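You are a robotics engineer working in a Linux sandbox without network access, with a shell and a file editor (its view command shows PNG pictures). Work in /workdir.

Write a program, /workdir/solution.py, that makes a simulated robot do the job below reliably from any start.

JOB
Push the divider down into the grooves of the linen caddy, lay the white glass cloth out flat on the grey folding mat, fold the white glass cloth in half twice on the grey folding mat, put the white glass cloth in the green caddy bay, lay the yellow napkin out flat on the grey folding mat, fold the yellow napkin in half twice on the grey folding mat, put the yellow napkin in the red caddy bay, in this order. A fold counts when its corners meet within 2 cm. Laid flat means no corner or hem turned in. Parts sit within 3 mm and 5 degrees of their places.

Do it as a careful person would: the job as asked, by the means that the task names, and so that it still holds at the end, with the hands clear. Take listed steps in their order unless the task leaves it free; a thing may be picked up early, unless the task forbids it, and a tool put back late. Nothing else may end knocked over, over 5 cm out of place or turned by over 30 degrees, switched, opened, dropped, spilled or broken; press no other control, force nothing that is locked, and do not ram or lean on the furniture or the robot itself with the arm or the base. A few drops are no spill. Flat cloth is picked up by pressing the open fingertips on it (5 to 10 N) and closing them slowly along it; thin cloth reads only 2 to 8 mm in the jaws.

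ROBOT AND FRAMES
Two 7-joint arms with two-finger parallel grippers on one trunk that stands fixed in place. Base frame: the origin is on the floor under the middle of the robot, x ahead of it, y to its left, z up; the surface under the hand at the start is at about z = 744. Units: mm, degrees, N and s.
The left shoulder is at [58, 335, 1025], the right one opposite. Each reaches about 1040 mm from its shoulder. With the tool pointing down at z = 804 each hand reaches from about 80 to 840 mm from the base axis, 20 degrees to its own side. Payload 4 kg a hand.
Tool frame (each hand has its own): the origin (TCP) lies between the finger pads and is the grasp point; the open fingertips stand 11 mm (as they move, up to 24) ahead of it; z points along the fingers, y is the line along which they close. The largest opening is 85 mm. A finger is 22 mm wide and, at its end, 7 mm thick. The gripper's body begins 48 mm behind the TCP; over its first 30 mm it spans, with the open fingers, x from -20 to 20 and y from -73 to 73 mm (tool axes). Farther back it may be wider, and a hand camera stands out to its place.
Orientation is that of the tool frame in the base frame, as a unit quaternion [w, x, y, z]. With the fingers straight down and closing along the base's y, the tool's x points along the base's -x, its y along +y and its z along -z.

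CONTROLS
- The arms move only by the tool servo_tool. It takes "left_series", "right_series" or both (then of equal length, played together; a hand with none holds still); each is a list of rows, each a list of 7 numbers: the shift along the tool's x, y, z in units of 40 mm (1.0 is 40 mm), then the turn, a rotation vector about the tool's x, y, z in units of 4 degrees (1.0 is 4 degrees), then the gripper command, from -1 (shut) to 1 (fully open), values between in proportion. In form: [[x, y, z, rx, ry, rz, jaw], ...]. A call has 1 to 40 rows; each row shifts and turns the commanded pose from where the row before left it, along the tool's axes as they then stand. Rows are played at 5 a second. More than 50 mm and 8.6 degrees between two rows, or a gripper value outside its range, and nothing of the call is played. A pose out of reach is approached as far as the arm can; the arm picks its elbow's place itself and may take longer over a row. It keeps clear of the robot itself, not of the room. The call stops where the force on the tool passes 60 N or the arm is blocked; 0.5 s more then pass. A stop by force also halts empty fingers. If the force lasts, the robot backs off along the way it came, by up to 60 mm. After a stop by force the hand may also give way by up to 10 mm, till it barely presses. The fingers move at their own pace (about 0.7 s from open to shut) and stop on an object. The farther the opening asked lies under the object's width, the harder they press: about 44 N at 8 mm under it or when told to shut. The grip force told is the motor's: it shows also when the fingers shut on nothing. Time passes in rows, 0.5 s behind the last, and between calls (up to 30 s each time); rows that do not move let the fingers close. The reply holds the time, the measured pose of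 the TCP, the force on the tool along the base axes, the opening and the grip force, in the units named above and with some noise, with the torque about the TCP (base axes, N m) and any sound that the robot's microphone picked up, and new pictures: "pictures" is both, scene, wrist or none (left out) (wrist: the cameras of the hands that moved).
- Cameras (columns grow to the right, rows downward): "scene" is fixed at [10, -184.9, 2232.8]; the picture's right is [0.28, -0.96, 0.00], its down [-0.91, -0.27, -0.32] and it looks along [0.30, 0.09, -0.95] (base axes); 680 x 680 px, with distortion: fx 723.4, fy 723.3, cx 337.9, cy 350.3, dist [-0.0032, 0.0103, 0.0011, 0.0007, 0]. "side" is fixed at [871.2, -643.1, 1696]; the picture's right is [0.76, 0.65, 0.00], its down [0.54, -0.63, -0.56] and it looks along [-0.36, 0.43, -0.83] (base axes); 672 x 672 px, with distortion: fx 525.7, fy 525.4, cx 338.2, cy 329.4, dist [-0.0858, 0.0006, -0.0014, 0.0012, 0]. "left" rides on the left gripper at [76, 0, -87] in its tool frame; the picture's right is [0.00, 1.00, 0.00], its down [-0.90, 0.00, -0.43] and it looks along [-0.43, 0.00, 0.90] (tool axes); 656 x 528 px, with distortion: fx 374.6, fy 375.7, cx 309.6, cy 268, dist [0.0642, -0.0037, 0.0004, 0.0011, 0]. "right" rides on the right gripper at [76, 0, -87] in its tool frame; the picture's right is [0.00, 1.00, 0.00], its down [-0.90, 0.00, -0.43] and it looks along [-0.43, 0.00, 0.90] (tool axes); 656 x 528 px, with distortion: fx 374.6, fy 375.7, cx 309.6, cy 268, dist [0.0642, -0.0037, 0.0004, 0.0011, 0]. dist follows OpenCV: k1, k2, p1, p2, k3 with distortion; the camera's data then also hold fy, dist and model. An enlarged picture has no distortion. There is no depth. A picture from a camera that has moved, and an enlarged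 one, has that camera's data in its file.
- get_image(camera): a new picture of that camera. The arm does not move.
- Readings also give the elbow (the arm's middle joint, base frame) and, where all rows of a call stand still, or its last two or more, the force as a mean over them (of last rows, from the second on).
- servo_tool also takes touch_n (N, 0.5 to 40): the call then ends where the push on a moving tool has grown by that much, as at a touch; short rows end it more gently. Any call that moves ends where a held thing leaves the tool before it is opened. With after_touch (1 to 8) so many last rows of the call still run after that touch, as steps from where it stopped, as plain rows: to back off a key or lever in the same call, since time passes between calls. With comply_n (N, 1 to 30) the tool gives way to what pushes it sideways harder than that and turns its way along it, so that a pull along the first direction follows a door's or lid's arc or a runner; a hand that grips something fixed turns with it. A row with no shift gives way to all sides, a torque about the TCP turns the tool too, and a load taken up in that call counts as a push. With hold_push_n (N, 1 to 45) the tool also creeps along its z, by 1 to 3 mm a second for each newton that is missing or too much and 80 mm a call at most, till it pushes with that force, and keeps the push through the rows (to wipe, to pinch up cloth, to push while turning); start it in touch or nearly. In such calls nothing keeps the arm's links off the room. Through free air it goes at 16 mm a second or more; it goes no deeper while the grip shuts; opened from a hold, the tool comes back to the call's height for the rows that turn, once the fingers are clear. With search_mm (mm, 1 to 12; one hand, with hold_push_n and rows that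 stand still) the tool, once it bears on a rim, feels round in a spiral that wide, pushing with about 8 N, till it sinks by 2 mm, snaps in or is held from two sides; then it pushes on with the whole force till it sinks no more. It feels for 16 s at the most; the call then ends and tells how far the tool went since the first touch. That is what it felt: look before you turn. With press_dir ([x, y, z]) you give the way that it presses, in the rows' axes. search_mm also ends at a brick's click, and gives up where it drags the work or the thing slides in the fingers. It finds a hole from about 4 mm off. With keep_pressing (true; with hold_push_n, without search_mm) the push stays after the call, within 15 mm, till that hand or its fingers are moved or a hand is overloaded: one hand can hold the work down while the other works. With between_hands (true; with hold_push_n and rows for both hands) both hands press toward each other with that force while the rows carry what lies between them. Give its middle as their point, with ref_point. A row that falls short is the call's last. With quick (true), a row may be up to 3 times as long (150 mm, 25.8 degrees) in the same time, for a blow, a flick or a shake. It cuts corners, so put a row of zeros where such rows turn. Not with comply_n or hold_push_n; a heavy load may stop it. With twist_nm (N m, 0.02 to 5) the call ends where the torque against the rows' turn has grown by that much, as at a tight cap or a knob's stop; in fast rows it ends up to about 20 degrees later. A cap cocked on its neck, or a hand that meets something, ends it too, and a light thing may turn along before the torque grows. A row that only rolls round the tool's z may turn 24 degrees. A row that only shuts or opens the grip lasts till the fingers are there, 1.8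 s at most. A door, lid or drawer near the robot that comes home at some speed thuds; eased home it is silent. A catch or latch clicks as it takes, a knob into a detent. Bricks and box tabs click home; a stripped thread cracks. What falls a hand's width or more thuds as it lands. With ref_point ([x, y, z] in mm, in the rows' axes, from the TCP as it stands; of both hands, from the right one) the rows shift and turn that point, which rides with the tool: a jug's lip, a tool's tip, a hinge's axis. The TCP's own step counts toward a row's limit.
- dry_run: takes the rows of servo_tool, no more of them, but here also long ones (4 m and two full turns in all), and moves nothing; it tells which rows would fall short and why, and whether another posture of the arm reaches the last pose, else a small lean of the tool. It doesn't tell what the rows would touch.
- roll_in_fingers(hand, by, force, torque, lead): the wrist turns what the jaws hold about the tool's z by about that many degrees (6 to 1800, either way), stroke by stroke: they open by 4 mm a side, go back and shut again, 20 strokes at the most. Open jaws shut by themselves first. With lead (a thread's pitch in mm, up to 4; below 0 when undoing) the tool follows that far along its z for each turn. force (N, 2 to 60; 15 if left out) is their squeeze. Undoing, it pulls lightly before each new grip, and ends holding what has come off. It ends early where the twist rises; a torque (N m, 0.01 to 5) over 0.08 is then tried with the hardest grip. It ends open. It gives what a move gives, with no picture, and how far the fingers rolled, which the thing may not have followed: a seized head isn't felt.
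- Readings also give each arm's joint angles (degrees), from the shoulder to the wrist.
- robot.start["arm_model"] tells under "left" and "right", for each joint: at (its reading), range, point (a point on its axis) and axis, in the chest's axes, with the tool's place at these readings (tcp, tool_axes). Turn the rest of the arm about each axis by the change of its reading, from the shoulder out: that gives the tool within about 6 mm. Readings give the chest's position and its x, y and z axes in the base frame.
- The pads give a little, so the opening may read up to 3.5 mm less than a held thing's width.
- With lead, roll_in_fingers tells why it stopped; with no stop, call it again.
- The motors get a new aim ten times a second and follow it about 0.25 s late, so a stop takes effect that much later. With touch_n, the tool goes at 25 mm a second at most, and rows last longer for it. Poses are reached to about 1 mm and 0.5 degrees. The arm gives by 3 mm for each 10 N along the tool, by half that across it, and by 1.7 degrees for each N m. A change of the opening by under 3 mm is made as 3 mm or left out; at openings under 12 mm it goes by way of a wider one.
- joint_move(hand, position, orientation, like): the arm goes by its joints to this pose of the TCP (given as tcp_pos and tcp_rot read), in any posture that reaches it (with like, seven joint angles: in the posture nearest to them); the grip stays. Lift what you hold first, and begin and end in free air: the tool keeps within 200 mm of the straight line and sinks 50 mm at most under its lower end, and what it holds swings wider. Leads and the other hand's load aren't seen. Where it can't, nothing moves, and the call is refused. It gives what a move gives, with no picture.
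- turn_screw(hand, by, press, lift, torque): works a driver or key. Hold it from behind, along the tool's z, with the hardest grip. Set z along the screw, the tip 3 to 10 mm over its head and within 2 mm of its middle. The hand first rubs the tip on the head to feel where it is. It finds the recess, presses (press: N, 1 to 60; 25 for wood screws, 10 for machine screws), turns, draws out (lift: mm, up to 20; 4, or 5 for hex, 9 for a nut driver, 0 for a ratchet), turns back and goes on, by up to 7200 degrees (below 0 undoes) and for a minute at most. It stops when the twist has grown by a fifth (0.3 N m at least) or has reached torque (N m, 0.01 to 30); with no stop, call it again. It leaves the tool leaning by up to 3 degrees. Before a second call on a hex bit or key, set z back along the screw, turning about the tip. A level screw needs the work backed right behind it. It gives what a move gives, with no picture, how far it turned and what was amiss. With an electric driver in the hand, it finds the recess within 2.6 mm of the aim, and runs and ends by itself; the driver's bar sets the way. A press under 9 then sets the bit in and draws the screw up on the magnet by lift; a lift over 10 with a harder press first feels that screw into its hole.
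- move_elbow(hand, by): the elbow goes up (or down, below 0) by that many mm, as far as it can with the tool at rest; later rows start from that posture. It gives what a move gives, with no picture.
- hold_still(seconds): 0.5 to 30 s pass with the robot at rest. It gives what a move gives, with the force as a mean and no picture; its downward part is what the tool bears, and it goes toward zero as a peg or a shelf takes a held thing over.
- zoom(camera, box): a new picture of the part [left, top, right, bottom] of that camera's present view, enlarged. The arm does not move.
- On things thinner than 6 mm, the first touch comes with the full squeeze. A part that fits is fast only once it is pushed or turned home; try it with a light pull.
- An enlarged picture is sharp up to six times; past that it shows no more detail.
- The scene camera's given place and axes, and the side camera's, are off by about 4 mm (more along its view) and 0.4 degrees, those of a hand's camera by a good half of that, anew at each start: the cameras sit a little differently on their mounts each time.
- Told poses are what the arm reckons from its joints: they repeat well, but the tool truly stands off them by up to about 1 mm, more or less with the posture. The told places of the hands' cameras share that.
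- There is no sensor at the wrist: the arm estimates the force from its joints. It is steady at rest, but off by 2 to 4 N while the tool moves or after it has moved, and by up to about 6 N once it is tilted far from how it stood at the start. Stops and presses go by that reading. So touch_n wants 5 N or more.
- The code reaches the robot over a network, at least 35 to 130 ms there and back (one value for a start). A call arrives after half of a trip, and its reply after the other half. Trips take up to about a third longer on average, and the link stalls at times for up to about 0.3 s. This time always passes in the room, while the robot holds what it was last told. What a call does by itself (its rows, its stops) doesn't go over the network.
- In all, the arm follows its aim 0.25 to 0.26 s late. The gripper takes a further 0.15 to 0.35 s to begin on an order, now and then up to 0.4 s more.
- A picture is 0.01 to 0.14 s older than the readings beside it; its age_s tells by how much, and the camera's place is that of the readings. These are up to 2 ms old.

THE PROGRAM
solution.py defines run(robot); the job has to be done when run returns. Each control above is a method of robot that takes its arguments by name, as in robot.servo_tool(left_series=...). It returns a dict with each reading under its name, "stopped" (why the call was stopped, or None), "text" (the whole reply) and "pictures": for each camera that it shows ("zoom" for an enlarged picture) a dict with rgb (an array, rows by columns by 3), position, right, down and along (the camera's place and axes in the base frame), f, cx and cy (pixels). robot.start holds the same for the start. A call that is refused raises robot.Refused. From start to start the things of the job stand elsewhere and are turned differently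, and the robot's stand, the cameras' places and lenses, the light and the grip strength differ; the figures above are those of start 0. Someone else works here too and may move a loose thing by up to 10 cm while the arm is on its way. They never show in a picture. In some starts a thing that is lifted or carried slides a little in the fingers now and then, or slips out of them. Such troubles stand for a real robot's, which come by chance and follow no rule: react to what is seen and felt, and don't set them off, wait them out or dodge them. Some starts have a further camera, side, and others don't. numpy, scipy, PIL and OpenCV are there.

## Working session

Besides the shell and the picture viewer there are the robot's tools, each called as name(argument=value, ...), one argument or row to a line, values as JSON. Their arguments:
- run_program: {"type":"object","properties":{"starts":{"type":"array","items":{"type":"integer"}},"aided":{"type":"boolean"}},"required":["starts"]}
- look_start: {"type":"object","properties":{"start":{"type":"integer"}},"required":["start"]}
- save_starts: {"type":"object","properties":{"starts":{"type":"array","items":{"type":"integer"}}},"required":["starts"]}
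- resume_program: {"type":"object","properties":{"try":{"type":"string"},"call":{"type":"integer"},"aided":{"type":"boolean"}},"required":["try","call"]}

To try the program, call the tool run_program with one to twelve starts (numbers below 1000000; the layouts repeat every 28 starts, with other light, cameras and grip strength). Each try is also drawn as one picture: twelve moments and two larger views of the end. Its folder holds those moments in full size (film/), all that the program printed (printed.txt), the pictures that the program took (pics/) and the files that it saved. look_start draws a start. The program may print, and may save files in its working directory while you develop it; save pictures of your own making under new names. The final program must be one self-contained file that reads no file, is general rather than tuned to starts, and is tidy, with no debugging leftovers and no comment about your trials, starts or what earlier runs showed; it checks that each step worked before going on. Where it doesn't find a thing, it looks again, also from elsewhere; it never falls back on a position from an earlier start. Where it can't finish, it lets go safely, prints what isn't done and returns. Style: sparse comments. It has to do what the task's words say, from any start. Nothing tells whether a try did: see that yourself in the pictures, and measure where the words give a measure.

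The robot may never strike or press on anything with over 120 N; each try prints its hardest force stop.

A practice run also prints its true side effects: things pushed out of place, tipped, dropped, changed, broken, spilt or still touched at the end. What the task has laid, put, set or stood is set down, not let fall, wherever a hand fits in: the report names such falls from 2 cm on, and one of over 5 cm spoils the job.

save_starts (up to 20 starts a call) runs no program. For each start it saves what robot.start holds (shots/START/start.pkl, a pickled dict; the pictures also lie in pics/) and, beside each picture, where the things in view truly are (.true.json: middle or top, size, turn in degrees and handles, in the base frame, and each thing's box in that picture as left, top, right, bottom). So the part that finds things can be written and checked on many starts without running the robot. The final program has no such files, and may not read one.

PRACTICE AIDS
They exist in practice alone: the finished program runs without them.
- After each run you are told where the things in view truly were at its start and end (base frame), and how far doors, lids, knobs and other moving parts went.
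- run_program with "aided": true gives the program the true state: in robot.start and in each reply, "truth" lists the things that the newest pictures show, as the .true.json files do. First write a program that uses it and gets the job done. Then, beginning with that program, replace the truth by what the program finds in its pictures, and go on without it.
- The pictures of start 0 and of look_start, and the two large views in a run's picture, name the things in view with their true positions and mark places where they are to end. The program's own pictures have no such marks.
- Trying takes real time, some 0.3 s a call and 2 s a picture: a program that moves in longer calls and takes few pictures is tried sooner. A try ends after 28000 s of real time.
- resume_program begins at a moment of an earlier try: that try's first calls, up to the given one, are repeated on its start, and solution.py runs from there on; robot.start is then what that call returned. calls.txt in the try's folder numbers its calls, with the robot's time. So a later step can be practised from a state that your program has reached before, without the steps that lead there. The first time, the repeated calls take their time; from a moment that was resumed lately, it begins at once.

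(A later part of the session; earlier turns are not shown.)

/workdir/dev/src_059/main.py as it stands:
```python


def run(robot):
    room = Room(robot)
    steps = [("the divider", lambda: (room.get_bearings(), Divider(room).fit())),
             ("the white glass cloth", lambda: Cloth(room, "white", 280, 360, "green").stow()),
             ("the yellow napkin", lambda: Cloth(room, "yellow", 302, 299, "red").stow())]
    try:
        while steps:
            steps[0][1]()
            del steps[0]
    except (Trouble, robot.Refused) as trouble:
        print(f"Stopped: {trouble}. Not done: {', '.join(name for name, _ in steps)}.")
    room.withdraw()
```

```bash
cd /workdir; cat src/motion.py; cat src/room.py; cat src/main.py
```

```text
import contextlib
import itertools
import math
from dataclasses import dataclass

import cv2
import numpy as np
from scipy import interpolate, ndimage, optimize
from scipy.spatial.transform import Rotation

HANDS = ("left", "right")
SIDE = {"left": 1.0, "right": -1.0}
OTHER = {"left": "right", "right": "left"}
X, Y, UP = np.eye(3)
TIP = 24.0
SHUT, EMPTY, OPEN = 0.0, 0.8, 85.0
CAMERA = np.array([76.0, 0.0, -87.0])

TABLE, MAT_TOP, CADDY_FLOOR, CADDY_RIM = 740.0, 744.0, 747.0, 782.0
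MAT_SIZE, CADDY_HALF, BAY_HALF = np.array([350, 430]), np.array([203, 118]), np.array([93, 107])
BAY_OFFSET, FLOOR_GAP, FLOOR_HALF = 100.0, 13.1, 101.1
DIVIDER_FOOT, DIVIDER_HALF, DIVIDER_HEIGHT = 746.0, 108.5, 70.0
DIVIDER_OUTLINE = np.array([[-108.5, 0, 0], [108.5, 0, 0], [108.5, 0, 42], [41, 0, 70], [-41, 0, 70], [-108.5, 0, 42]])
RIM_SAMPLES = np.array([12, 5, 6, 6, 6, 5])


class Trouble(Exception):
    """The job can't go on."""


class Misfold(Exception):
    """The cloth has to be laid out anew."""


def norm(v):
    return float(np.linalg.norm(v))


def unit(v):
    return np.asarray(v, float) / max(norm(v), 1e-9)


def at(p, z):
    return np.array([p[0], p[1], z], float)


def flat(v):
    return at(v, 0.0)


def left_of(v):
    return np.cross(UP, v)


def heading(v):
    return math.degrees(math.atan2(v[1], v[0]))


def toward(degrees):
    return np.array([math.cos(math.radians(degrees)), math.sin(math.radians(degrees)), 0.0])


def outward(v):
    """The sense of a line that points ahead or to the left."""
    return v if v @ toward(50) > 0 else -v


def turned(axis, degrees):
    return Rotation.from_rotvec(unit(axis) * math.radians(degrees)).as_matrix()


def upright(yaw):
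    """Fingers down; at yaw 180 they close along y with the camera on the far side."""
    return turned(UP, yaw) @ np.diag([-1.0, 1.0, -1.0])


def leaned(frame, way, degrees):
    """The frame with its wrist tipped toward a level direction."""
    return turned(np.cross(UP, way), degrees) @ frame


def split(frame, h):
    """Lean (a rotation vector) and yaw, in the span that this arm's last joint covers."""
    back = -frame[:, 2]
    lean = unit(np.cross(UP, back)) * math.acos(np.clip(back[2], -1, 1))
    level = Rotation.from_rotvec(-lean).as_matrix() @ frame
    seam = -SIDE[h] * 30
    return lean, (heading(-level[:, 0]) - seam) % 360 + seam


def blend(a, b, t, h):
    (lean_a, yaw_a), (lean_b, yaw_b) = split(a, h), split(b, h)
    lean = Rotation.from_rotvec(lean_a + (lean_b - lean_a) * t).as_matrix()
    return lean @ upright(yaw_a + (yaw_b - yaw_a) * t)


def angle_between(a, b):
    return math.degrees(Rotation.from_matrix(a.T @ b).magnitude())


def closing_along(way, near_yaw=180.0):
    return upright((heading(way) - near_yaw) % 180 - 90 + near_yaw)


def tips_ahead(opening):
    return TIP - 13 * (opening / OPEN) ** 2.5


class Arms:
    def __init__(self, robot):
        self.robot = robot
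        self.now = dict(robot.start)
        self.opening = {h: 85.0 for h in HANDS}
        chest = np.array(robot.start["chest position"], float)
        self.shoulder, self.span, self.hand_length = {}, {}, {}
        for h in HANDS:
            model = robot.start["arm_model"][h]
            points = np.array(model["point"], float)
            self.shoulder[h] = chest + points[1]
            self.span[h] = norm(points[3] - points[1]) + norm(points[5] - points[3])
            self.hand_length[h] = norm(model["tcp"] - points[5])

    def call(self, control, **arguments):
        reply = getattr(self.robot, control)(**arguments)
        self.now.update(reply)
        return reply

    def place(self, h):
        return np.array(self.now[h + "_tcp_pos"], float)

    def frame(self, h):
        w, x, y, z = self.now[h + "_tcp_rot"]
        return Rotation.from_quat([x, y, z, w]).as_matrix()

    def tip(self, h):
        return self.place(h) + TIP * self.frame(h)[:, 2]

    def width(self, h):
        return self.now[h + "_width"]

    def force(self, h):
        return np.array(self.now[h + "_ft_force"], float)

    def spare_reach(self, h, place, frame):
        wrist = place - self.hand_length[h] * frame[:, 2]
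        return self.span[h] - 12 - norm(wrist - self.shoulder[h])

    def out_of_reach(self, h, place, frame, margin):
        """By how much the wrist would be too far from the shoulder, or too near."""
        spare = self.spare_reach(h, place, frame)
        return max(0, margin - spare, margin + spare - self.span[h] + 262)

    def rows(self, h, poses):
        p, f = self.place(h), self.frame(h)
        rows = []
        for q, g, opening in poses:
            turn = Rotation.from_matrix(f.T @ g).as_rotvec(degrees=True)
            rows.append([*map(float, f.T @ (q - p) / 40), *map(float, turn / 4), opening / 42.5 - 1])
            p, f = q, g
        return rows

    def follow(self, paths, step=40.0, turn=7.0, **options):
        """Plays lists of (place, frame, opening), equally long for both hands, cut into rows."""
        last = {h: (self.place(h), self.frame(h)) for h in paths}
        poses = {h: [] for h in paths}
        for i in range(len(next(iter(paths.values())))):
            count = 1
            for h, path in paths.items():
                (p, f), (q, g, _) = last[h], path[i]
                swing = sum(angle_between(blend(f, g, t, h), blend(f, g, t + 0.5, h)) for t in (0, 0.5))
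                count = max(count, math.ceil(norm(q - p) / step), math.ceil(swing / turn))
            for h, path in paths.items():
                (p, f), (q, g, opening) = last[h], path[i]
                poses[h] += [(p + (q - p) * k / count, blend(f, g, k / count, h), opening)
                             for k in range(1, count + 1)]
                last[h] = q, g
        total = len(next(iter(poses.values())))
        for i in range(0, total, 40):
            series = {h + "_series": self.rows(h, poses[h][i:i + 40]) for h in poses}
            reply = self.call("servo_tool", **series, **options)
            for h in poses:
                self.opening[h] = poses[h][i:i + 40][-1][2]
            if reply["stopped"]:
                break
        return reply

    def pose(self, h, place=None, frame=None, opening=None):
        return (self.place(h) if place is None else np.asarray(place, float),
                self.frame(h) if frame is None else frame,
                self.opening[h] if opening is None else float(opening))

    def move(self, goals, **options):
        return self.follow({h: [self.pose(h, *goal)] for h, goal in goals.items()}, **options)

    def shift(self, hands, by, **options):
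        return self.move({h: (self.place(h) + by,) for h in hands}, **options)

    def grip(self, hands, opening):
        return self.move({h: (None, None, opening) for h in hands})

    def drawn_in(self, h, place, frame):
        """The place, or the nearest on the level way to the shoulder that the arm reaches."""
        back = unit(flat(self.shoulder[h] - place))
        while self.spare_reach(h, place, frame) < 3 and norm(flat(place - self.shoulder[h])) > 200:
            place = place + back * 5
        return place

    def travel(self, goals, height=870.0, **options):
        """Up, across and down, to (place, frame, opening) of each hand."""
        paths = {}
        for h, goal in goals.items():
            ends = self.pose(h), self.pose(h, *goal)
            paths[h] = [(self.drawn_in(h, at(p, max(p[2], height)), f), f, w) for p, f, w in ends] + [ends[1]]
        return self.follow(paths, **options)

    def press(self, hands, push, rows=4):
        return self.follow({h: [self.pose(h)] * rows for h in hands}, hold_push_n=push)

    def drag(self, h, point, by, push=8.0, step=4.0, frame=None):
        """Presses the shut fingertips on a point and draws them along one leg or several."""
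        frame = self.reaching(h, point, closing_along(by) if frame is None else frame)
        self.travel({h: (point + UP * 30 - TIP * frame[:, 2], frame, SHUT)}, 830)
        self.shift([h], -UP * 27)
        self.press([h], push, 5)
        for leg in np.reshape(by, (-1, 3)):
            self.shift([h], leg, step=step, hold_push_n=push)
        self.shift([h], UP * 35)

    def pinch(self, spots, push=8.0):
        """Presses the open fingertips on cloth and shuts them slowly; a spot is (start, end, frame, opening)."""
        def pose(h, done=0.0, lift=0.0):
            start, end, frame, opening = spots[h]
            width = min(opening + (13 - opening) * done, widest[h])
            return start + (end - start) * (1 - width / opening) + lift - tips_ahead(width) * frame[:, 2], frame, width

        middle, widest = np.mean([spot[0] for spot in spots.values()], 0), dict.fromkeys(spots, OPEN)
        self.travel({h: pose(h, 0, UP * 28 + unit(flat(spots[h][0] - middle)) * 15) for h in spots}, 830)
        self.follow({h: [pose(h, 0, UP * 22), pose(h, 0, UP * 3)] for h in spots})
        self.press(spots, push)
        sunk = {h: self.place(h) - pose(h)[0] for h in spots}
        for _ in range(4):
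            paths = {h: [pose(h, done / 5, sunk[h]) for done in range(1, 6)] for h in spots}
            if not self.follow(paths, hold_push_n=push)["stopped"]:
                break
            widest = {h: max(13, self.width(h)) for h in spots}
            self.opening.update(widest)
            self.press(spots, push)
        if push > 10:
            self.press(spots, 4, 3)
        self.grip(spots, SHUT)
        for _ in range(2):
            if weak := [h for h in spots if self.now[h + "_finger_force"] < 15]:
                self.move({h: (None, None, min(4, self.width(h) + 2)) for h in weak})
                self.grip(weak, SHUT)

    def take(self, spots, push=8.0, thickest=OPEN):
        """Pinches; a hand that gets a bunch tries again, one that gets nothing tries farther in."""
        middle = np.mean([spot[1] for spot in spots.values()], 0)
        for tries_left in (2, 1, 0):
            self.pinch(spots, push)
            shifts = {h: unit(flat(middle - spots[h][0])) * 4 * (self.width(h) < EMPTY)
                      for h in spots if not EMPTY <= self.width(h) < thickest}
            if not shifts or not tries_left:
                return
            spots = {h: (spots[h][0] + by, spots[h][1] + by, *spots[h][2:]) for h, by in shifts.items()}
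            self.spread(spots, 46)

    def spread(self, hands, opening, outward=0.0):
        """Opens the fingers while they press, which smooths the pinched cloth out again."""
        self.press(hands, 8)
        widths = *range(14, opening, 8), opening, opening
        self.follow({h: [self.pose(h, self.place(h) + SIDE[h] * Y * w * outward, None, w) for w in widths]
                     for h in hands}, hold_push_n=8)
        self.shift(hands, UP * 35)

    def reaching(self, h, tip, frame):
        """The frame, leaned toward or away from the shoulder as far as it takes to reach the point."""
        inward = unit(flat(self.shoulder[h] - tip))
        for lean in sorted(range(-24, 40, 2), key=abs):
            leaning = leaned(frame, inward, lean)
            if not self.out_of_reach(h, tip - TIP * leaning[:, 2], leaning, 3):
                return leaning
        return frame

    def unwind(self, h, place):
        """Goes by the joints to the place, elbow up and fingers down."""
        x, y, z, w = Rotation.from_matrix(upright(180)).as_quat()
        self.call("joint_move", hand=h, position=[float(v) for v in place],
                  orientation=[float(v) for v in (w, x, y, z)], like=[-25, 15, -30, 95, 8, 72, -10])


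class Pair:
    """Both hands with cloth between them, moved as one."""

    def __init__(self, arms, lean=0.0):
        self.arms = arms
        left, right = (flat(arms.tip(h)) for h in HANDS)
        self.middle, self.line, self.gap = (left + right) / 2, unit(left - right), norm(left - right)
        self.frames = {h: leaned(arms.frame(h), left_of(self.line), -lean) for h in HANDS}

    def poses(self, middle, line, lean=0.0, opening=SHUT):
        """The wrists lean about their line as asked, and farther where the reach takes it."""
        turn = turned(UP, heading(line) - heading(self.line))
        tips = {h: middle + SIDE[h] * line * self.gap / 2 for h in HANDS}
        for lean in np.arange(lean, 45):
            frames = {h: leaned(turn @ self.frames[h], left_of(line), lean) for h in HANDS}
            poses = {h: (tips[h] - TIP * frames[h][:, 2], frames[h], opening) for h in HANDS}
            if min(self.arms.spare_reach(h, *poses[h][:2]) for h in HANDS) > 3:
                break
        return poses

    def follow(self, stations, **options):
        poses = [self.poses(*station) for station in stations]
        reply = self.arms.follow({h: [pose[h] for pose in poses] for h in HANDS}, **options)
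        return not reply["stopped"] and self.holds()

    def holds(self):
        return min(self.arms.width(h) for h in HANDS) >= EMPTY

    def carry(self, stations, **options):
        """Follows the stations; if the cloth slips from a hand, the other lays it down."""
        if not self.follow(stations, **options):
            tips = [self.arms.tip(h) for h in HANDS]
            self.follow([(at(np.mean(tips, 0), 752), unit(flat(tips[0] - tips[1])))], step=15)
            self.arms.grip(HANDS, 40)
            self.arms.shift(HANDS, UP * 50)
            raise Misfold


class Room:
    """The robot with what it knows of the mat and the caddy."""

    def __init__(self, robot):
        self.arms = Arms(robot)
        self.eyes = Eyes(self.arms)
        self.mat = self.caddy = self.edge = None

    def get_bearings(self):
        for h in HANDS:
            self.arms.unwind(h, (430, SIDE[h] * 330, 1020))
        for middle in ((560, 0), (480, -100), (620, 100)):
            self.eyes.survey(middle)
            views = self.eyes.balance()
            mat = self.eyes.find_mat(views)
            if mat is None:
                continue
            self.caddy = self.caddy or Caddy.spot(views[::-1], mat - 400 * Y)
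            pictures = [self.eyes.look("right", mat + toward(yaw) * 50, 400, yaw).picture for yaw in (90, 180, 270)]
            self.mat = self.eyes.calibrate("right", mat, pictures)
            if self.mat is not None and self.caddy:
                self.edge = self.eyes.table_edge(views, self.mat)
                self.park("right")
                self.eyes.calibrate("left", self.mat, [self.eyes.overview("left", self.mat + Y * 120, 560).picture])
                self.park("left")
                return
        raise Trouble("the mat or the caddy can't be found")

    def find_caddy(self, aside=0.0, opening=OPEN, filled=False):
        """Measures the caddy anew with the right hand's camera."""
        for height in (330, 330, 520, 330):
            point = self.caddy.middle - self.caddy.line * 70 + self.caddy.to_green * aside
            view = self.eyes.look("right", point, height, heading(self.caddy.line) + 180, opening)
            rough = Caddy.spot([view], self.caddy.middle, filled)
            fit = rough and rough.refined(view)
            self.caddy = fit or rough or self.caddy
            if (fit or filled and rough) and height < 400:
                return self.caddy
        raise Trouble("the caddy can't be found")

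    def park(self, h):
        place = np.array([430, self.mat[1] + SIDE[h] * 400, 980])
        if norm(self.arms.place(h) - place) > 10:
            self.arms.travel({h: (place, upright(180), OPEN)})
            if max(abs(self.arms.now[h + "_joint angles"][i]) for i in (2, 4)) > 50:
                self.arms.unwind(h, place)

    def withdraw(self):
        """Sets down what the hands still hold, opens them and lifts them clear."""
        arms = self.arms
        for h in HANDS:
            with contextlib.suppress(arms.robot.Refused):
                if arms.opening[h] == SHUT and arms.width(h) >= EMPTY:
                    arms.move({h: (at(arms.place(h), TABLE + TIP),)}, step=10, touch_n=6)
                arms.grip([h], OPEN)
                arms.move({h: (at(arms.place(h), max(arms.place(h)[2], 930)),)})


def run(robot):
    room = Room(robot)
    steps = [("the divider", lambda: Divider(room).fit())]
    steps += [(linen.name, lambda linen=linen: Cloth(room, linen).stow()) for linen in LINEN]
    try:
        room.get_bearings()
        while steps:
            steps[0][1]()
            del steps[0]
    except (Trouble, robot.Refused) as trouble:
        print(f"Stopped: {trouble}. Not done: {', '.join(name for name, _ in steps)}.")
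    room.withdraw()
```

```bash
cd /workdir; cat src/divider.py; cat dev/hooks.py; cat dev/e54.py; cat dev/mk.sh; cat dev/dbg.py
```

```text
def standing(way):
    return np.c_[way, left_of(way), UP]


class Hold:
    """A hand's pose on the divider, in the board's axes (along, across, up) from the middle of its foot."""

    def __init__(self, arms, h, place, frame):
        self.arms, self.h, self.place, self.frame = arms, h, np.array(place, float), frame

    def pose(self, foot, axes, opening=SHUT):
        return foot + axes @ self.place, axes @ self.frame, opening

    def goal(self, *pose):
        return {self.h: self.pose(*pose)}

    def foot(self):
        return self.arms.place(self.h) - self.arms.frame(self.h) @ self.frame.T @ self.place

    def firm(self):
        return 4 < self.arms.width(self.h) < 11

    def close(self, **options):
        stages = [self.arms.pose(self.h, opening=w) for w in (40, 32, 24, 18, 13, SHUT, SHUT)]
        self.arms.follow({self.h: stages}, **options)
        return self.firm()

    def let_go(self):
        self.arms.grip([self.h], 50)
        self.arms.shift([self.h], UP * 70)


class Divider:
    """Takes the divider from where it stands or has fallen and seats it in the caddy's grooves."""

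    def __init__(self, room):
        self.room, self.arms, self.eyes = room, room.arms, room.eyes
        self.near = room.mat + X * 235
        self.untouched = True

    def fit(self):
        for _ in range(7):
            foot, axes = self.find()
            self.near, self.untouched = foot, False
            if abs(axes[2, 1]) > 0.5:
                self.set_up(foot, axes)
            elif hold := self.pick(foot, axes):
                if axes[2, 2] < 0.999:
                    self.stand_on_mat(hold)
                elif self.insert(hold) and self.press_home():
                    return
        raise Trouble("the divider won't go into its grooves")

    def find(self):
        views = []
        for i, offset in enumerate(((-140, -70), (20, -70), (-110, 30), (-60, -130), (-180, -30))):
            views.append(self.eyes.look("right", self.near + at(offset, 0), 420, 270))
            if i == 0 and not self.untouched:
                continue
            score, foot, axes = locate_divider(views[-3:], self.room.caddy, self.near, 130 + 10 * i, i == 0, i)
            if score < 0.59 - 0.03 * i:
                continue
            way = outward(axes[:, 0])
            axes = np.c_[way, np.cross(axes[:, 2], way), axes[:, 2]]
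            if axes[2, 2] < 0.999:
                return foot, axes
            view = self.eyes.look("right", foot + left_of(way) * 130 - way * 75, 350, heading(way) + 180)
            score, foot, axes = locate_divider([view], self.room.caddy, foot, 15, True)
            if score > 0.57:
                return foot, standing(outward(axes[:, 0]))
        raise Trouble("the divider can't be found")

    def plan(self, foot, axes):
        """The least slanted hold in reach; tipping the board a little toward the robot gains reach."""
        options = itertools.product(range(0, 21), range(0, 51, 5), (0, 15, 30))
        for tip, lean, offset in sorted(options, key=lambda o: o[0] / 3 + (o[1] / 40) ** 2 + o[2] / 40):
            hold = Hold(self.arms, "right", (-offset, 0, 57), leaned(upright(180), -X, lean))
            tipped = turned(-axes[:, 0], tip) @ axes
            if self.arms.spare_reach("right", *hold.pose(foot, tipped)[:2]) > 3:
                return hold, tipped
        raise Trouble("the divider is out of reach")

    def pick(self, foot, axes):
        arms = self.arms
        hold, tipped = self.plan(foot, axes)
        up = tipped[:, 2]
        arms.travel(hold.goal(foot + up * 45, tipped, 50), 890)
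        blocked = arms.move(hold.goal(foot, tipped, 50), touch_n=14)["stopped"]
        if blocked or not hold.close():
            hold.let_go()
            return None
        arms.move(hold.goal(foot + up * 30, tipped), step=10)
        arms.move(hold.goal(at(foot - X * 30, 812), standing(unit(flat(axes[:, 0])))), step=20)
        return hold if hold.firm() else None

    def stand_on_mat(self, hold):
        self.near, axes = self.room.mat - Y * 20, standing(toward(70))
        if self.carry(hold, self.near + UP * 45, axes):
            self.arms.move(hold.goal(self.near - UP * 8, axes), step=5, touch_n=6)
        hold.let_go()

    def carry(self, hold, foot, axes):
        """Whether the board arrives; if not, it lies a little way back along the path."""
        start = hold.foot()
        self.arms.travel(hold.goal(foot, axes), 880, step=30)
        if not hold.firm():
            way_back = flat(start - hold.foot())
            self.near = hold.foot() + unit(way_back) * min(80, norm(way_back))
        return hold.firm()

    def set_up(self, foot, axes):
        """The right hand lifts the lying board by its edges, the left takes it over and stands it on the mat."""
        arms, up = self.arms, axes[:, 2]
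        face = axes[:, 1] * np.sign(axes[2, 1])
        axes = np.c_[np.cross(face, up), face, up]
        edges = Hold(arms, "right", (0, 12, 35), -np.c_[X, UP, Y])
        arms.travel(edges.goal(foot + face * 30, axes, OPEN), 890)
        if arms.move(edges.goal(foot - face * 12, axes, OPEN), step=5, touch_n=6)["stopped"]:
            arms.shift(["right"], face * 5)
        arms.grip(["right"], SHUT)
        if not 64 < arms.width("right") < 74:
            arms.grip(["right"], OPEN)
            arms.shift(["right"], UP * 70)
            clear = unit(flat(self.room.mat - foot)) * 70
            arms.drag("right", foot + up * 35 + face * 7, clear, 6, 8)
            self.near = foot + clear
            return
        edges.place = (arms.place("right") - foot) @ axes
        foot, axes = np.array([480, self.room.mat[1] / 2, 850]), turned(X, -45) @ standing(-X)
        faces = Hold(arms, "left", (-75, 0, 42), upright(0))
        arms.travel(edges.goal(foot, axes), 880)
        self.near = edges.foot()
        arms.travel(faces.goal(foot + axes[:, 2] * 70, axes, 45), 950)
        arms.move(faces.goal(foot, axes, 45), step=15)
        faces.close(comply_n=6)
        if arms.width("left") > 4:
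            arms.grip(["right"], OPEN)
            arms.shift(["right"], axes[:, 1] * 90)
            self.room.park("right")
            self.stand_on_mat(Hold(arms, "left", (75, 0, 42), upright(180)))
            self.room.park("left")
        else:
            faces.let_go()
            self.room.park("left")
            lying = turned(X, -90) @ standing(-X)
            arms.travel(edges.goal(self.room.mat + UP * 30, lying))
            arms.move(edges.goal(self.room.mat - UP * 10, lying), step=5, touch_n=6)
            arms.move({"right": (arms.place("right") + UP * 2, None, OPEN)})
            self.near = edges.foot()

    def insert(self, hold):
        """One end goes into its groove and against the wall, then the other end follows."""
        arms, caddy = self.arms, self.room.caddy
        if not self.carry(hold, at(caddy.middle, 830), standing(caddy.line)):
            hold.let_go()
            return False
        caddy = self.room.find_caddy(35, SHUT)

        def goal(along, depth, tilt):
            axes = turned(left_of(caddy.line), tilt) @ standing(caddy.line)
            corner = at(caddy.middle, CADDY_RIM - depth) + caddy.line * (DIVIDER_HALF + along)
            return hold.goal(corner - axes[:, 0] * DIVIDER_HALF, axes)

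        steps = (((-2.5, -32, 3), {}), ((-2.5, 8, 3), {"touch_n": 10}), ((3.0, 8, 3), {"step": 3}),
                 ((2.0, 8, 0), {"turn": 1, "touch_n": 12}), ((2.0, 33, 0), {"touch_n": 12}))
        for (along, depth, tilt), options in steps:
            self.near = hold.foot()
            if not hold.firm():
                hold.let_go()
                return False
            if along == 3.0:
                depth = min(depth, CADDY_RIM - hold.foot()[2] + 5)
            arms.move(goal(along, depth, tilt), **options)
        down = [float(c) for c in arms.frame("right").T @ -UP]
        arms.follow({"right": [arms.pose("right")] * 8}, hold_push_n=18, press_dir=down)
        if hold.firm() and hold.foot()[2] > CADDY_RIM - 7:
            arms.shift(["right"], UP * 45)
            self.stand_on_mat(hold)
            return False
        hold.let_go()
        return True

    def press_home(self):
        arms, caddy = self.arms, self.room.caddy
        seated = DIVIDER_FOOT + DIVIDER_HEIGHT
        arms.travel({"right": (at(caddy.middle, seated + TIP + 30), closing_along(caddy.line), SHUT)})
        if arms.shift(["right"], -UP * 38, step=6, touch_n=6)["stopped"]:
            arms.press(["right"], 28, 8)
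        top = arms.tip("right")[2]
        arms.shift(["right"], UP * 60)
        return abs(top - seated) < 2.5

def wrap(cls, name, after=None, before=None):
    f = getattr(cls, name)
    def g(self, *a, **k):
        if before: before(self, *a, **k)
        r = f(self, *a, **k)
        if after: after(self, r, *a, **k)
        return r
    setattr(cls, name, g)
CUR = {}
def _init(c, r, room, linen): c.colour = linen.colour; CUR['c'] = c
wrap(Cloth, '__init__', _init)
wrap(Eyes, 'overview', lambda e, r, *a, **k: CUR.update(view=r))
wrap(Cloth, 'see', lambda c, r, *a: note(c, 'see', CUR['view'], c.outline))
def _take(b, spots, push=8.0, *a):
    if push == 24: note(CUR['c'], 'spots', spots['left'][0], spots['right'][0])
wrap(Arms, 'take', None, _take)
wrap(Arms, 'pinch', lambda b, r, *a, **k: log('  pinch', grips(b)))
wrap(Arms, 'drag', None, lambda b, h, p, by, *a, **k: log('  drag', h, I(by)))
def _flat(c, r):
    C = c.corners(); log('flat?', I(np.linalg.norm(C - np.roll(C, -1, 0), axis=1)), round(c.share(), 3), I([c.outline.corner_angle(p) for p in C]), 'OK' if r else 'NO')
wrap(Cloth, 'lies_flat', _flat)
def _judge(c, r):
    log('judge', round(c.outline.spans(c.way, 50)[0] - c.breadth / 2, 1), round(c.outline.spans(left_of(c.way), 50)[2] - c.depth / 2, 1), round(4 * c.share(), 3), 'OK' if r else 'REDO')
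wrap(Cloth, 'corners_meet', _judge)
def _nose(c, r): note(c, 'gripped'); r or log('THIN NOSE')
wrap(Cloth, 'grip_nose', _nose)
wrap(Cloth, 'carry', lambda c, r, *a: note(c, 'released'))
wrap(Cloth, 'put_away', lambda c, r: log('DONE', c.colour, round(c.arms.now['clock'])))
wrap(Cloth, 'fold_across', lambda c, r: log('strip ok'))
wrap(Cloth, 'square_up', lambda c, r, line: log('spans', np.round(np.array(c.outline.spans(-left_of(line), 36)) - c.breadth, 1)))
wrap(Divider, 'find', lambda d, r: log('divider at', I(r[0]), I(r[1][:, 2] * 100), round(d.arms.now['clock'])))
wrap(Divider, 'press_home', lambda d, r: log('divider home', r, round(d.arms.now['clock'])))
LIMIT = [760]
def _limit(c, *a):
    if c.arms.now['clock'] > LIMIT[0] - (170 if c.colour == 'white' else 0): raise Trouble('time')
wrap(Cloth, 'hang_and_drape', None, _limit)
_ti = Trouble.__init__
def _tlog(self, *a): log('TROUBLE', *a); Exception.__init__(self, *a)
Trouble.__init__ = _tlog
def _mlog(self, *a): log('REDO misfold'); Exception.__init__(self, *a)
Misfold.__init__ = _mlog
def true_ab(c):
    C = corners(c.arms, c.colour); return (C - C.mean(0)) @ np.array([-c.way, -left_of(c.way)]).T
def true_fan(c):
    g = true_ab(c)[:, 1]; return (g[0] + g[3] - g[1] - g[2]) / 2
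STARTS = [1, 3, 4, 18, 6, 12, 14, 16, 17, 19, 20, 21]
def _variant(c, r, room, linen):
    n = STARTS.index(startno() % 28)
    if linen.colour == 'yellow':
        linen.spine_offset = (-5, -8, 3)[n % 3]; log('VARIANT yellow soff', linen.spine_offset)
wrap(Cloth, '__init__', _variant)
def _deck(c, r):
    G = true_ab(c)
    if np.ptp(G, axis=0).max() > 45: return
    fan = true_fan(c); way, line = c.way, left_of(c.way)
    if -15 < fan < 9: return
    end = c.outline.edge(c.near + line * 30, -way, 15)
    spine = c.outline.edge(end + way * 32, line, 10)
    by = 1.4 * (fan + 3)
    log('VARIANT deck', round(fan), round(by))
    c.arms.drag('right', at(spine - line * (13 + max(fan, 0)), 752), line * by, 8, 3, upright(heading(line) + 180))
    c.see(350, MAT_TOP + 7)
wrap(Cloth, 'fold_along', _deck)
#!/bin/bash
cd /workdir; S="src/motion.py src/sight.py src/room.py src/divider.py src/cloth.py src/main.py"
if [ "$1" = final ]; then cat $S > solution.py; else cat $S dev/dbg.py dev/hooks.py dev/$1.py > solution.py; fi
python3 -m pyflakes solution.py 2>/dev/null | grep -v "imported but\|redefin"; python3 -c "import solution"

import os, re, time
T0 = time.time()
def log(*a):
    with open('log.txt', 'a') as f: print('[%d]' % (time.time() - T0), *a, file=f)
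def I(v): return np.round(np.array(v, float)).astype(int).tolist()
def startno():
    return int(re.search(r'start(\d+)', os.getcwd()).group(1))
SEEN = {}
def thing(b, name):
    for t in b.now.get('truth', []): SEEN[t['name']] = t
    for n, t in SEEN.items():
        if name in n: return t
def corners(b, name): return np.array(thing(b, name)['own_corners'])
def state(b, name, tag=''):
    t = thing(b, name); log(tag, I(t['own_corners']), t['top_z'], t['lies_open'], 't', b.now['clock'])
def grips(b): return [(b.width(h), b.now[h + '_finger_force']) for h in HANDS]
def variant():
    import fcntl, json
    with open('/workdir/dev/queue.txt', 'r+') as f:
        fcntl.flock(f, fcntl.LOCK_EX); L = f.read().splitlines(); f.seek(0); f.truncate(); f.write('\n'.join(L[1:]))
    log('VARIANT', L[0]); return eval('dict(' + L[0] + ')')
def resumed(robot):
    if 'arm_model' not in robot.start:
        import pickle; s = pickle.load(open('/workdir/shots/0/start.pkl', 'rb'))
        for k in ('arm_model', 'chest position'): robot.start.setdefault(k, s[k])
    return Arms(robot)
def peek(b, p, half=170, cam='side'):
    import json
    if cam not in b.robot.start['pictures']: cam = 'scene'
    v = View(b.robot.start['pictures'][cam])
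    c = v.pixels(np.array(p, float)); r = half * v.f[0] / norm(p - v.eye)
    b.call('zoom', camera=cam, box=[int(max(0, c[0] - r)), int(max(0, c[1] - r)), int(min(670, c[0] + r)), int(min(670, c[1] + r))])
def aim(b, h, target, way, dist=260, down=40):
    # point the wrist camera at target from direction `way` (level, from target to camera)
    d = -(unit(way) * math.cos(math.radians(down)) + UP * math.sin(math.radians(down)))
    right = unit(np.cross(d, UP)); dn = np.cross(d, right)
    cam = np.array([[0, 1, 0], [-.9, 0, -.43], [-.43, 0, .9]]); cam /= np.linalg.norm(cam, axis=1)[:, None]
    F = np.array([right, dn, d]).T @ cam
    u, _, vt = np.linalg.svd(F); F = u @ vt
    return (np.array(target) - d * dist - F @ np.array([76, 0, -87.]), F, 85)
_call = Arms.call
def _logged(self, control, **k):
    r = _call(self, control, **k)
    s = r.get('stopped'); snd = re.findall(r'[^\n]*(?:sound|thud|click)[^\n]*', r['text'])
    if (s and 'as was asked' not in s) or snd: log('  !!', r.get('clock'), (s or '')[:110], snd)
    return r
Arms.call = _logged
NOTES = []
def note(c, tag, *extra):
    import pickle
    t = thing(c.arms, c.colour)
    if t is None: return
    C = np.array(t['own_corners']); way = getattr(c, 'way', None); d = dict(tag=tag, colour=c.colour, C=C, way=way, mat=c.mat, t=dict(t))
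    spread = max(norm(p - q) for p in C for q in C)
    if tag == 'see':
        v, o = extra; d.update(view=dict(picture={k: v.picture[k] for k in v.picture}, mount=c.eyes.mount['left' if v.grey is c.eyes.grey['left'] else 'right'], grey=v.grey), points=o.points.astype(np.float32), near=c.near)
    elif extra: d['extra'] = extra
    if spread < 90 and way is not None:
        G = (C - C.mean(0)) @ np.array([-way, -left_of(way)]).T
        log(c.colour, tag, 'a', I(G[:, 0]), 'b', I(G[:, 1]), 'SPREAD', round(spread), 'at', I(C.mean(0) - c.mat), t['top_z'], t['lies_open'], 't', round(c.arms.now['clock']))
    elif norm(C[0] - C[3]) < 70:
        v = unit(flat(C[1] + C[2] - C[0] - C[3])); M = np.array([np.cross(UP, v), v]).T
        log(c.colour, tag, 'gapL', I((C[3] - C[0]) @ M), 'gapR', I((C[2] - C[1]) @ M), 'len', round(norm(C[0] - C[1])), round(norm(C[2] - C[3])), I(C[2:] - c.mat), t['top_z'], t['lies_open'], 't', round(c.arms.now['clock']),
            [I((p - C.mean(0)) @ M) for p in extra] if tag == 'spots' else '')
    else:
        e = ''
        if tag == 'see' and len(o.points) > 99:
            E = o.corners(o.axis(X)); e = [I((min(E, key=lambda q: norm(q - p)) - p)[:2]) for p in C], o.whole
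        log(c.colour, tag, I(C - c.mat), t['top_z'], t['lies_open'], 'err', e, 't', round(c.arms.now['clock']))
    NOTES.append(d); pickle.dump(d, open('note%03d.pkl' % len(NOTES), 'wb'))

_follow = Arms.follow
def _flogged(self, paths, *a, **k):
    r = _follow(self, paths, *a, **k)
    if not r['stopped'] and not {'hold_push_n', 'comply_n', 'touch_n'} & set(k):
        off = {h: I(self.place(h) - paths[h][-1][0]) for h in paths if norm(self.place(h) - paths[h][-1][0]) > 11}
        if off: log('  SHORT', off, [(I(self.place(h)), I(self.now[h + '_joint angles'])) for h in off], 'REACH' if 'out of reach' in r['text'] else '')
    return r
Arms.follow = _flogged
def sides(C): return [round(norm(C[i] - C[(i + 1) % 4])) for i in range(4)]
def zoom_at(b, p, half=220, cam='side'):
    if cam not in b.robot.start['pictures']: cam = 'scene'
    v = View(b.robot.start['pictures'][cam], np.zeros(6), 1)
    c = v.pixels(np.array(p, float)); r = half * v.f[0] / norm(p - v.eye)
    b.call('zoom', camera=cam, box=[int(max(0, c[0] - r)), int(max(0, c[1] - r)), int(min(670, c[0] + r)), int(min(670, c[1] + r))])

def hang_note(c, way, tag='hang'):
    b = c.arms; C = corners(b, c.colour); m = (b.tip('left') + b.tip('right')) / 2; u = left_of(way)
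    log(' ', tag, 's', I((C - m) @ way), 'b', I((C - m) @ -u), 'z', I(C[:, 2] - 745), grips(b))
    zoom_at(b, m - UP * 80, 150)
def stage(c, way, tag):
    C = corners(c.arms, c.colour)
    if tag == 'flat': c.C0 = C; return
    log('  stage', tag, 'in', I((C - c.C0) @ way * (1, -1, -1, 1)), 'b', I((C - c.C0) @ -left_of(way)), I(c.arms.force('left') @ np.c_[left_of(way), UP]), I(c.arms.force('right') @ np.c_[left_of(way), UP]))
    if tag == 'pinched': zoom_at(c.arms, c.arms.tip('right') + left_of(way) * 50, 110)
```

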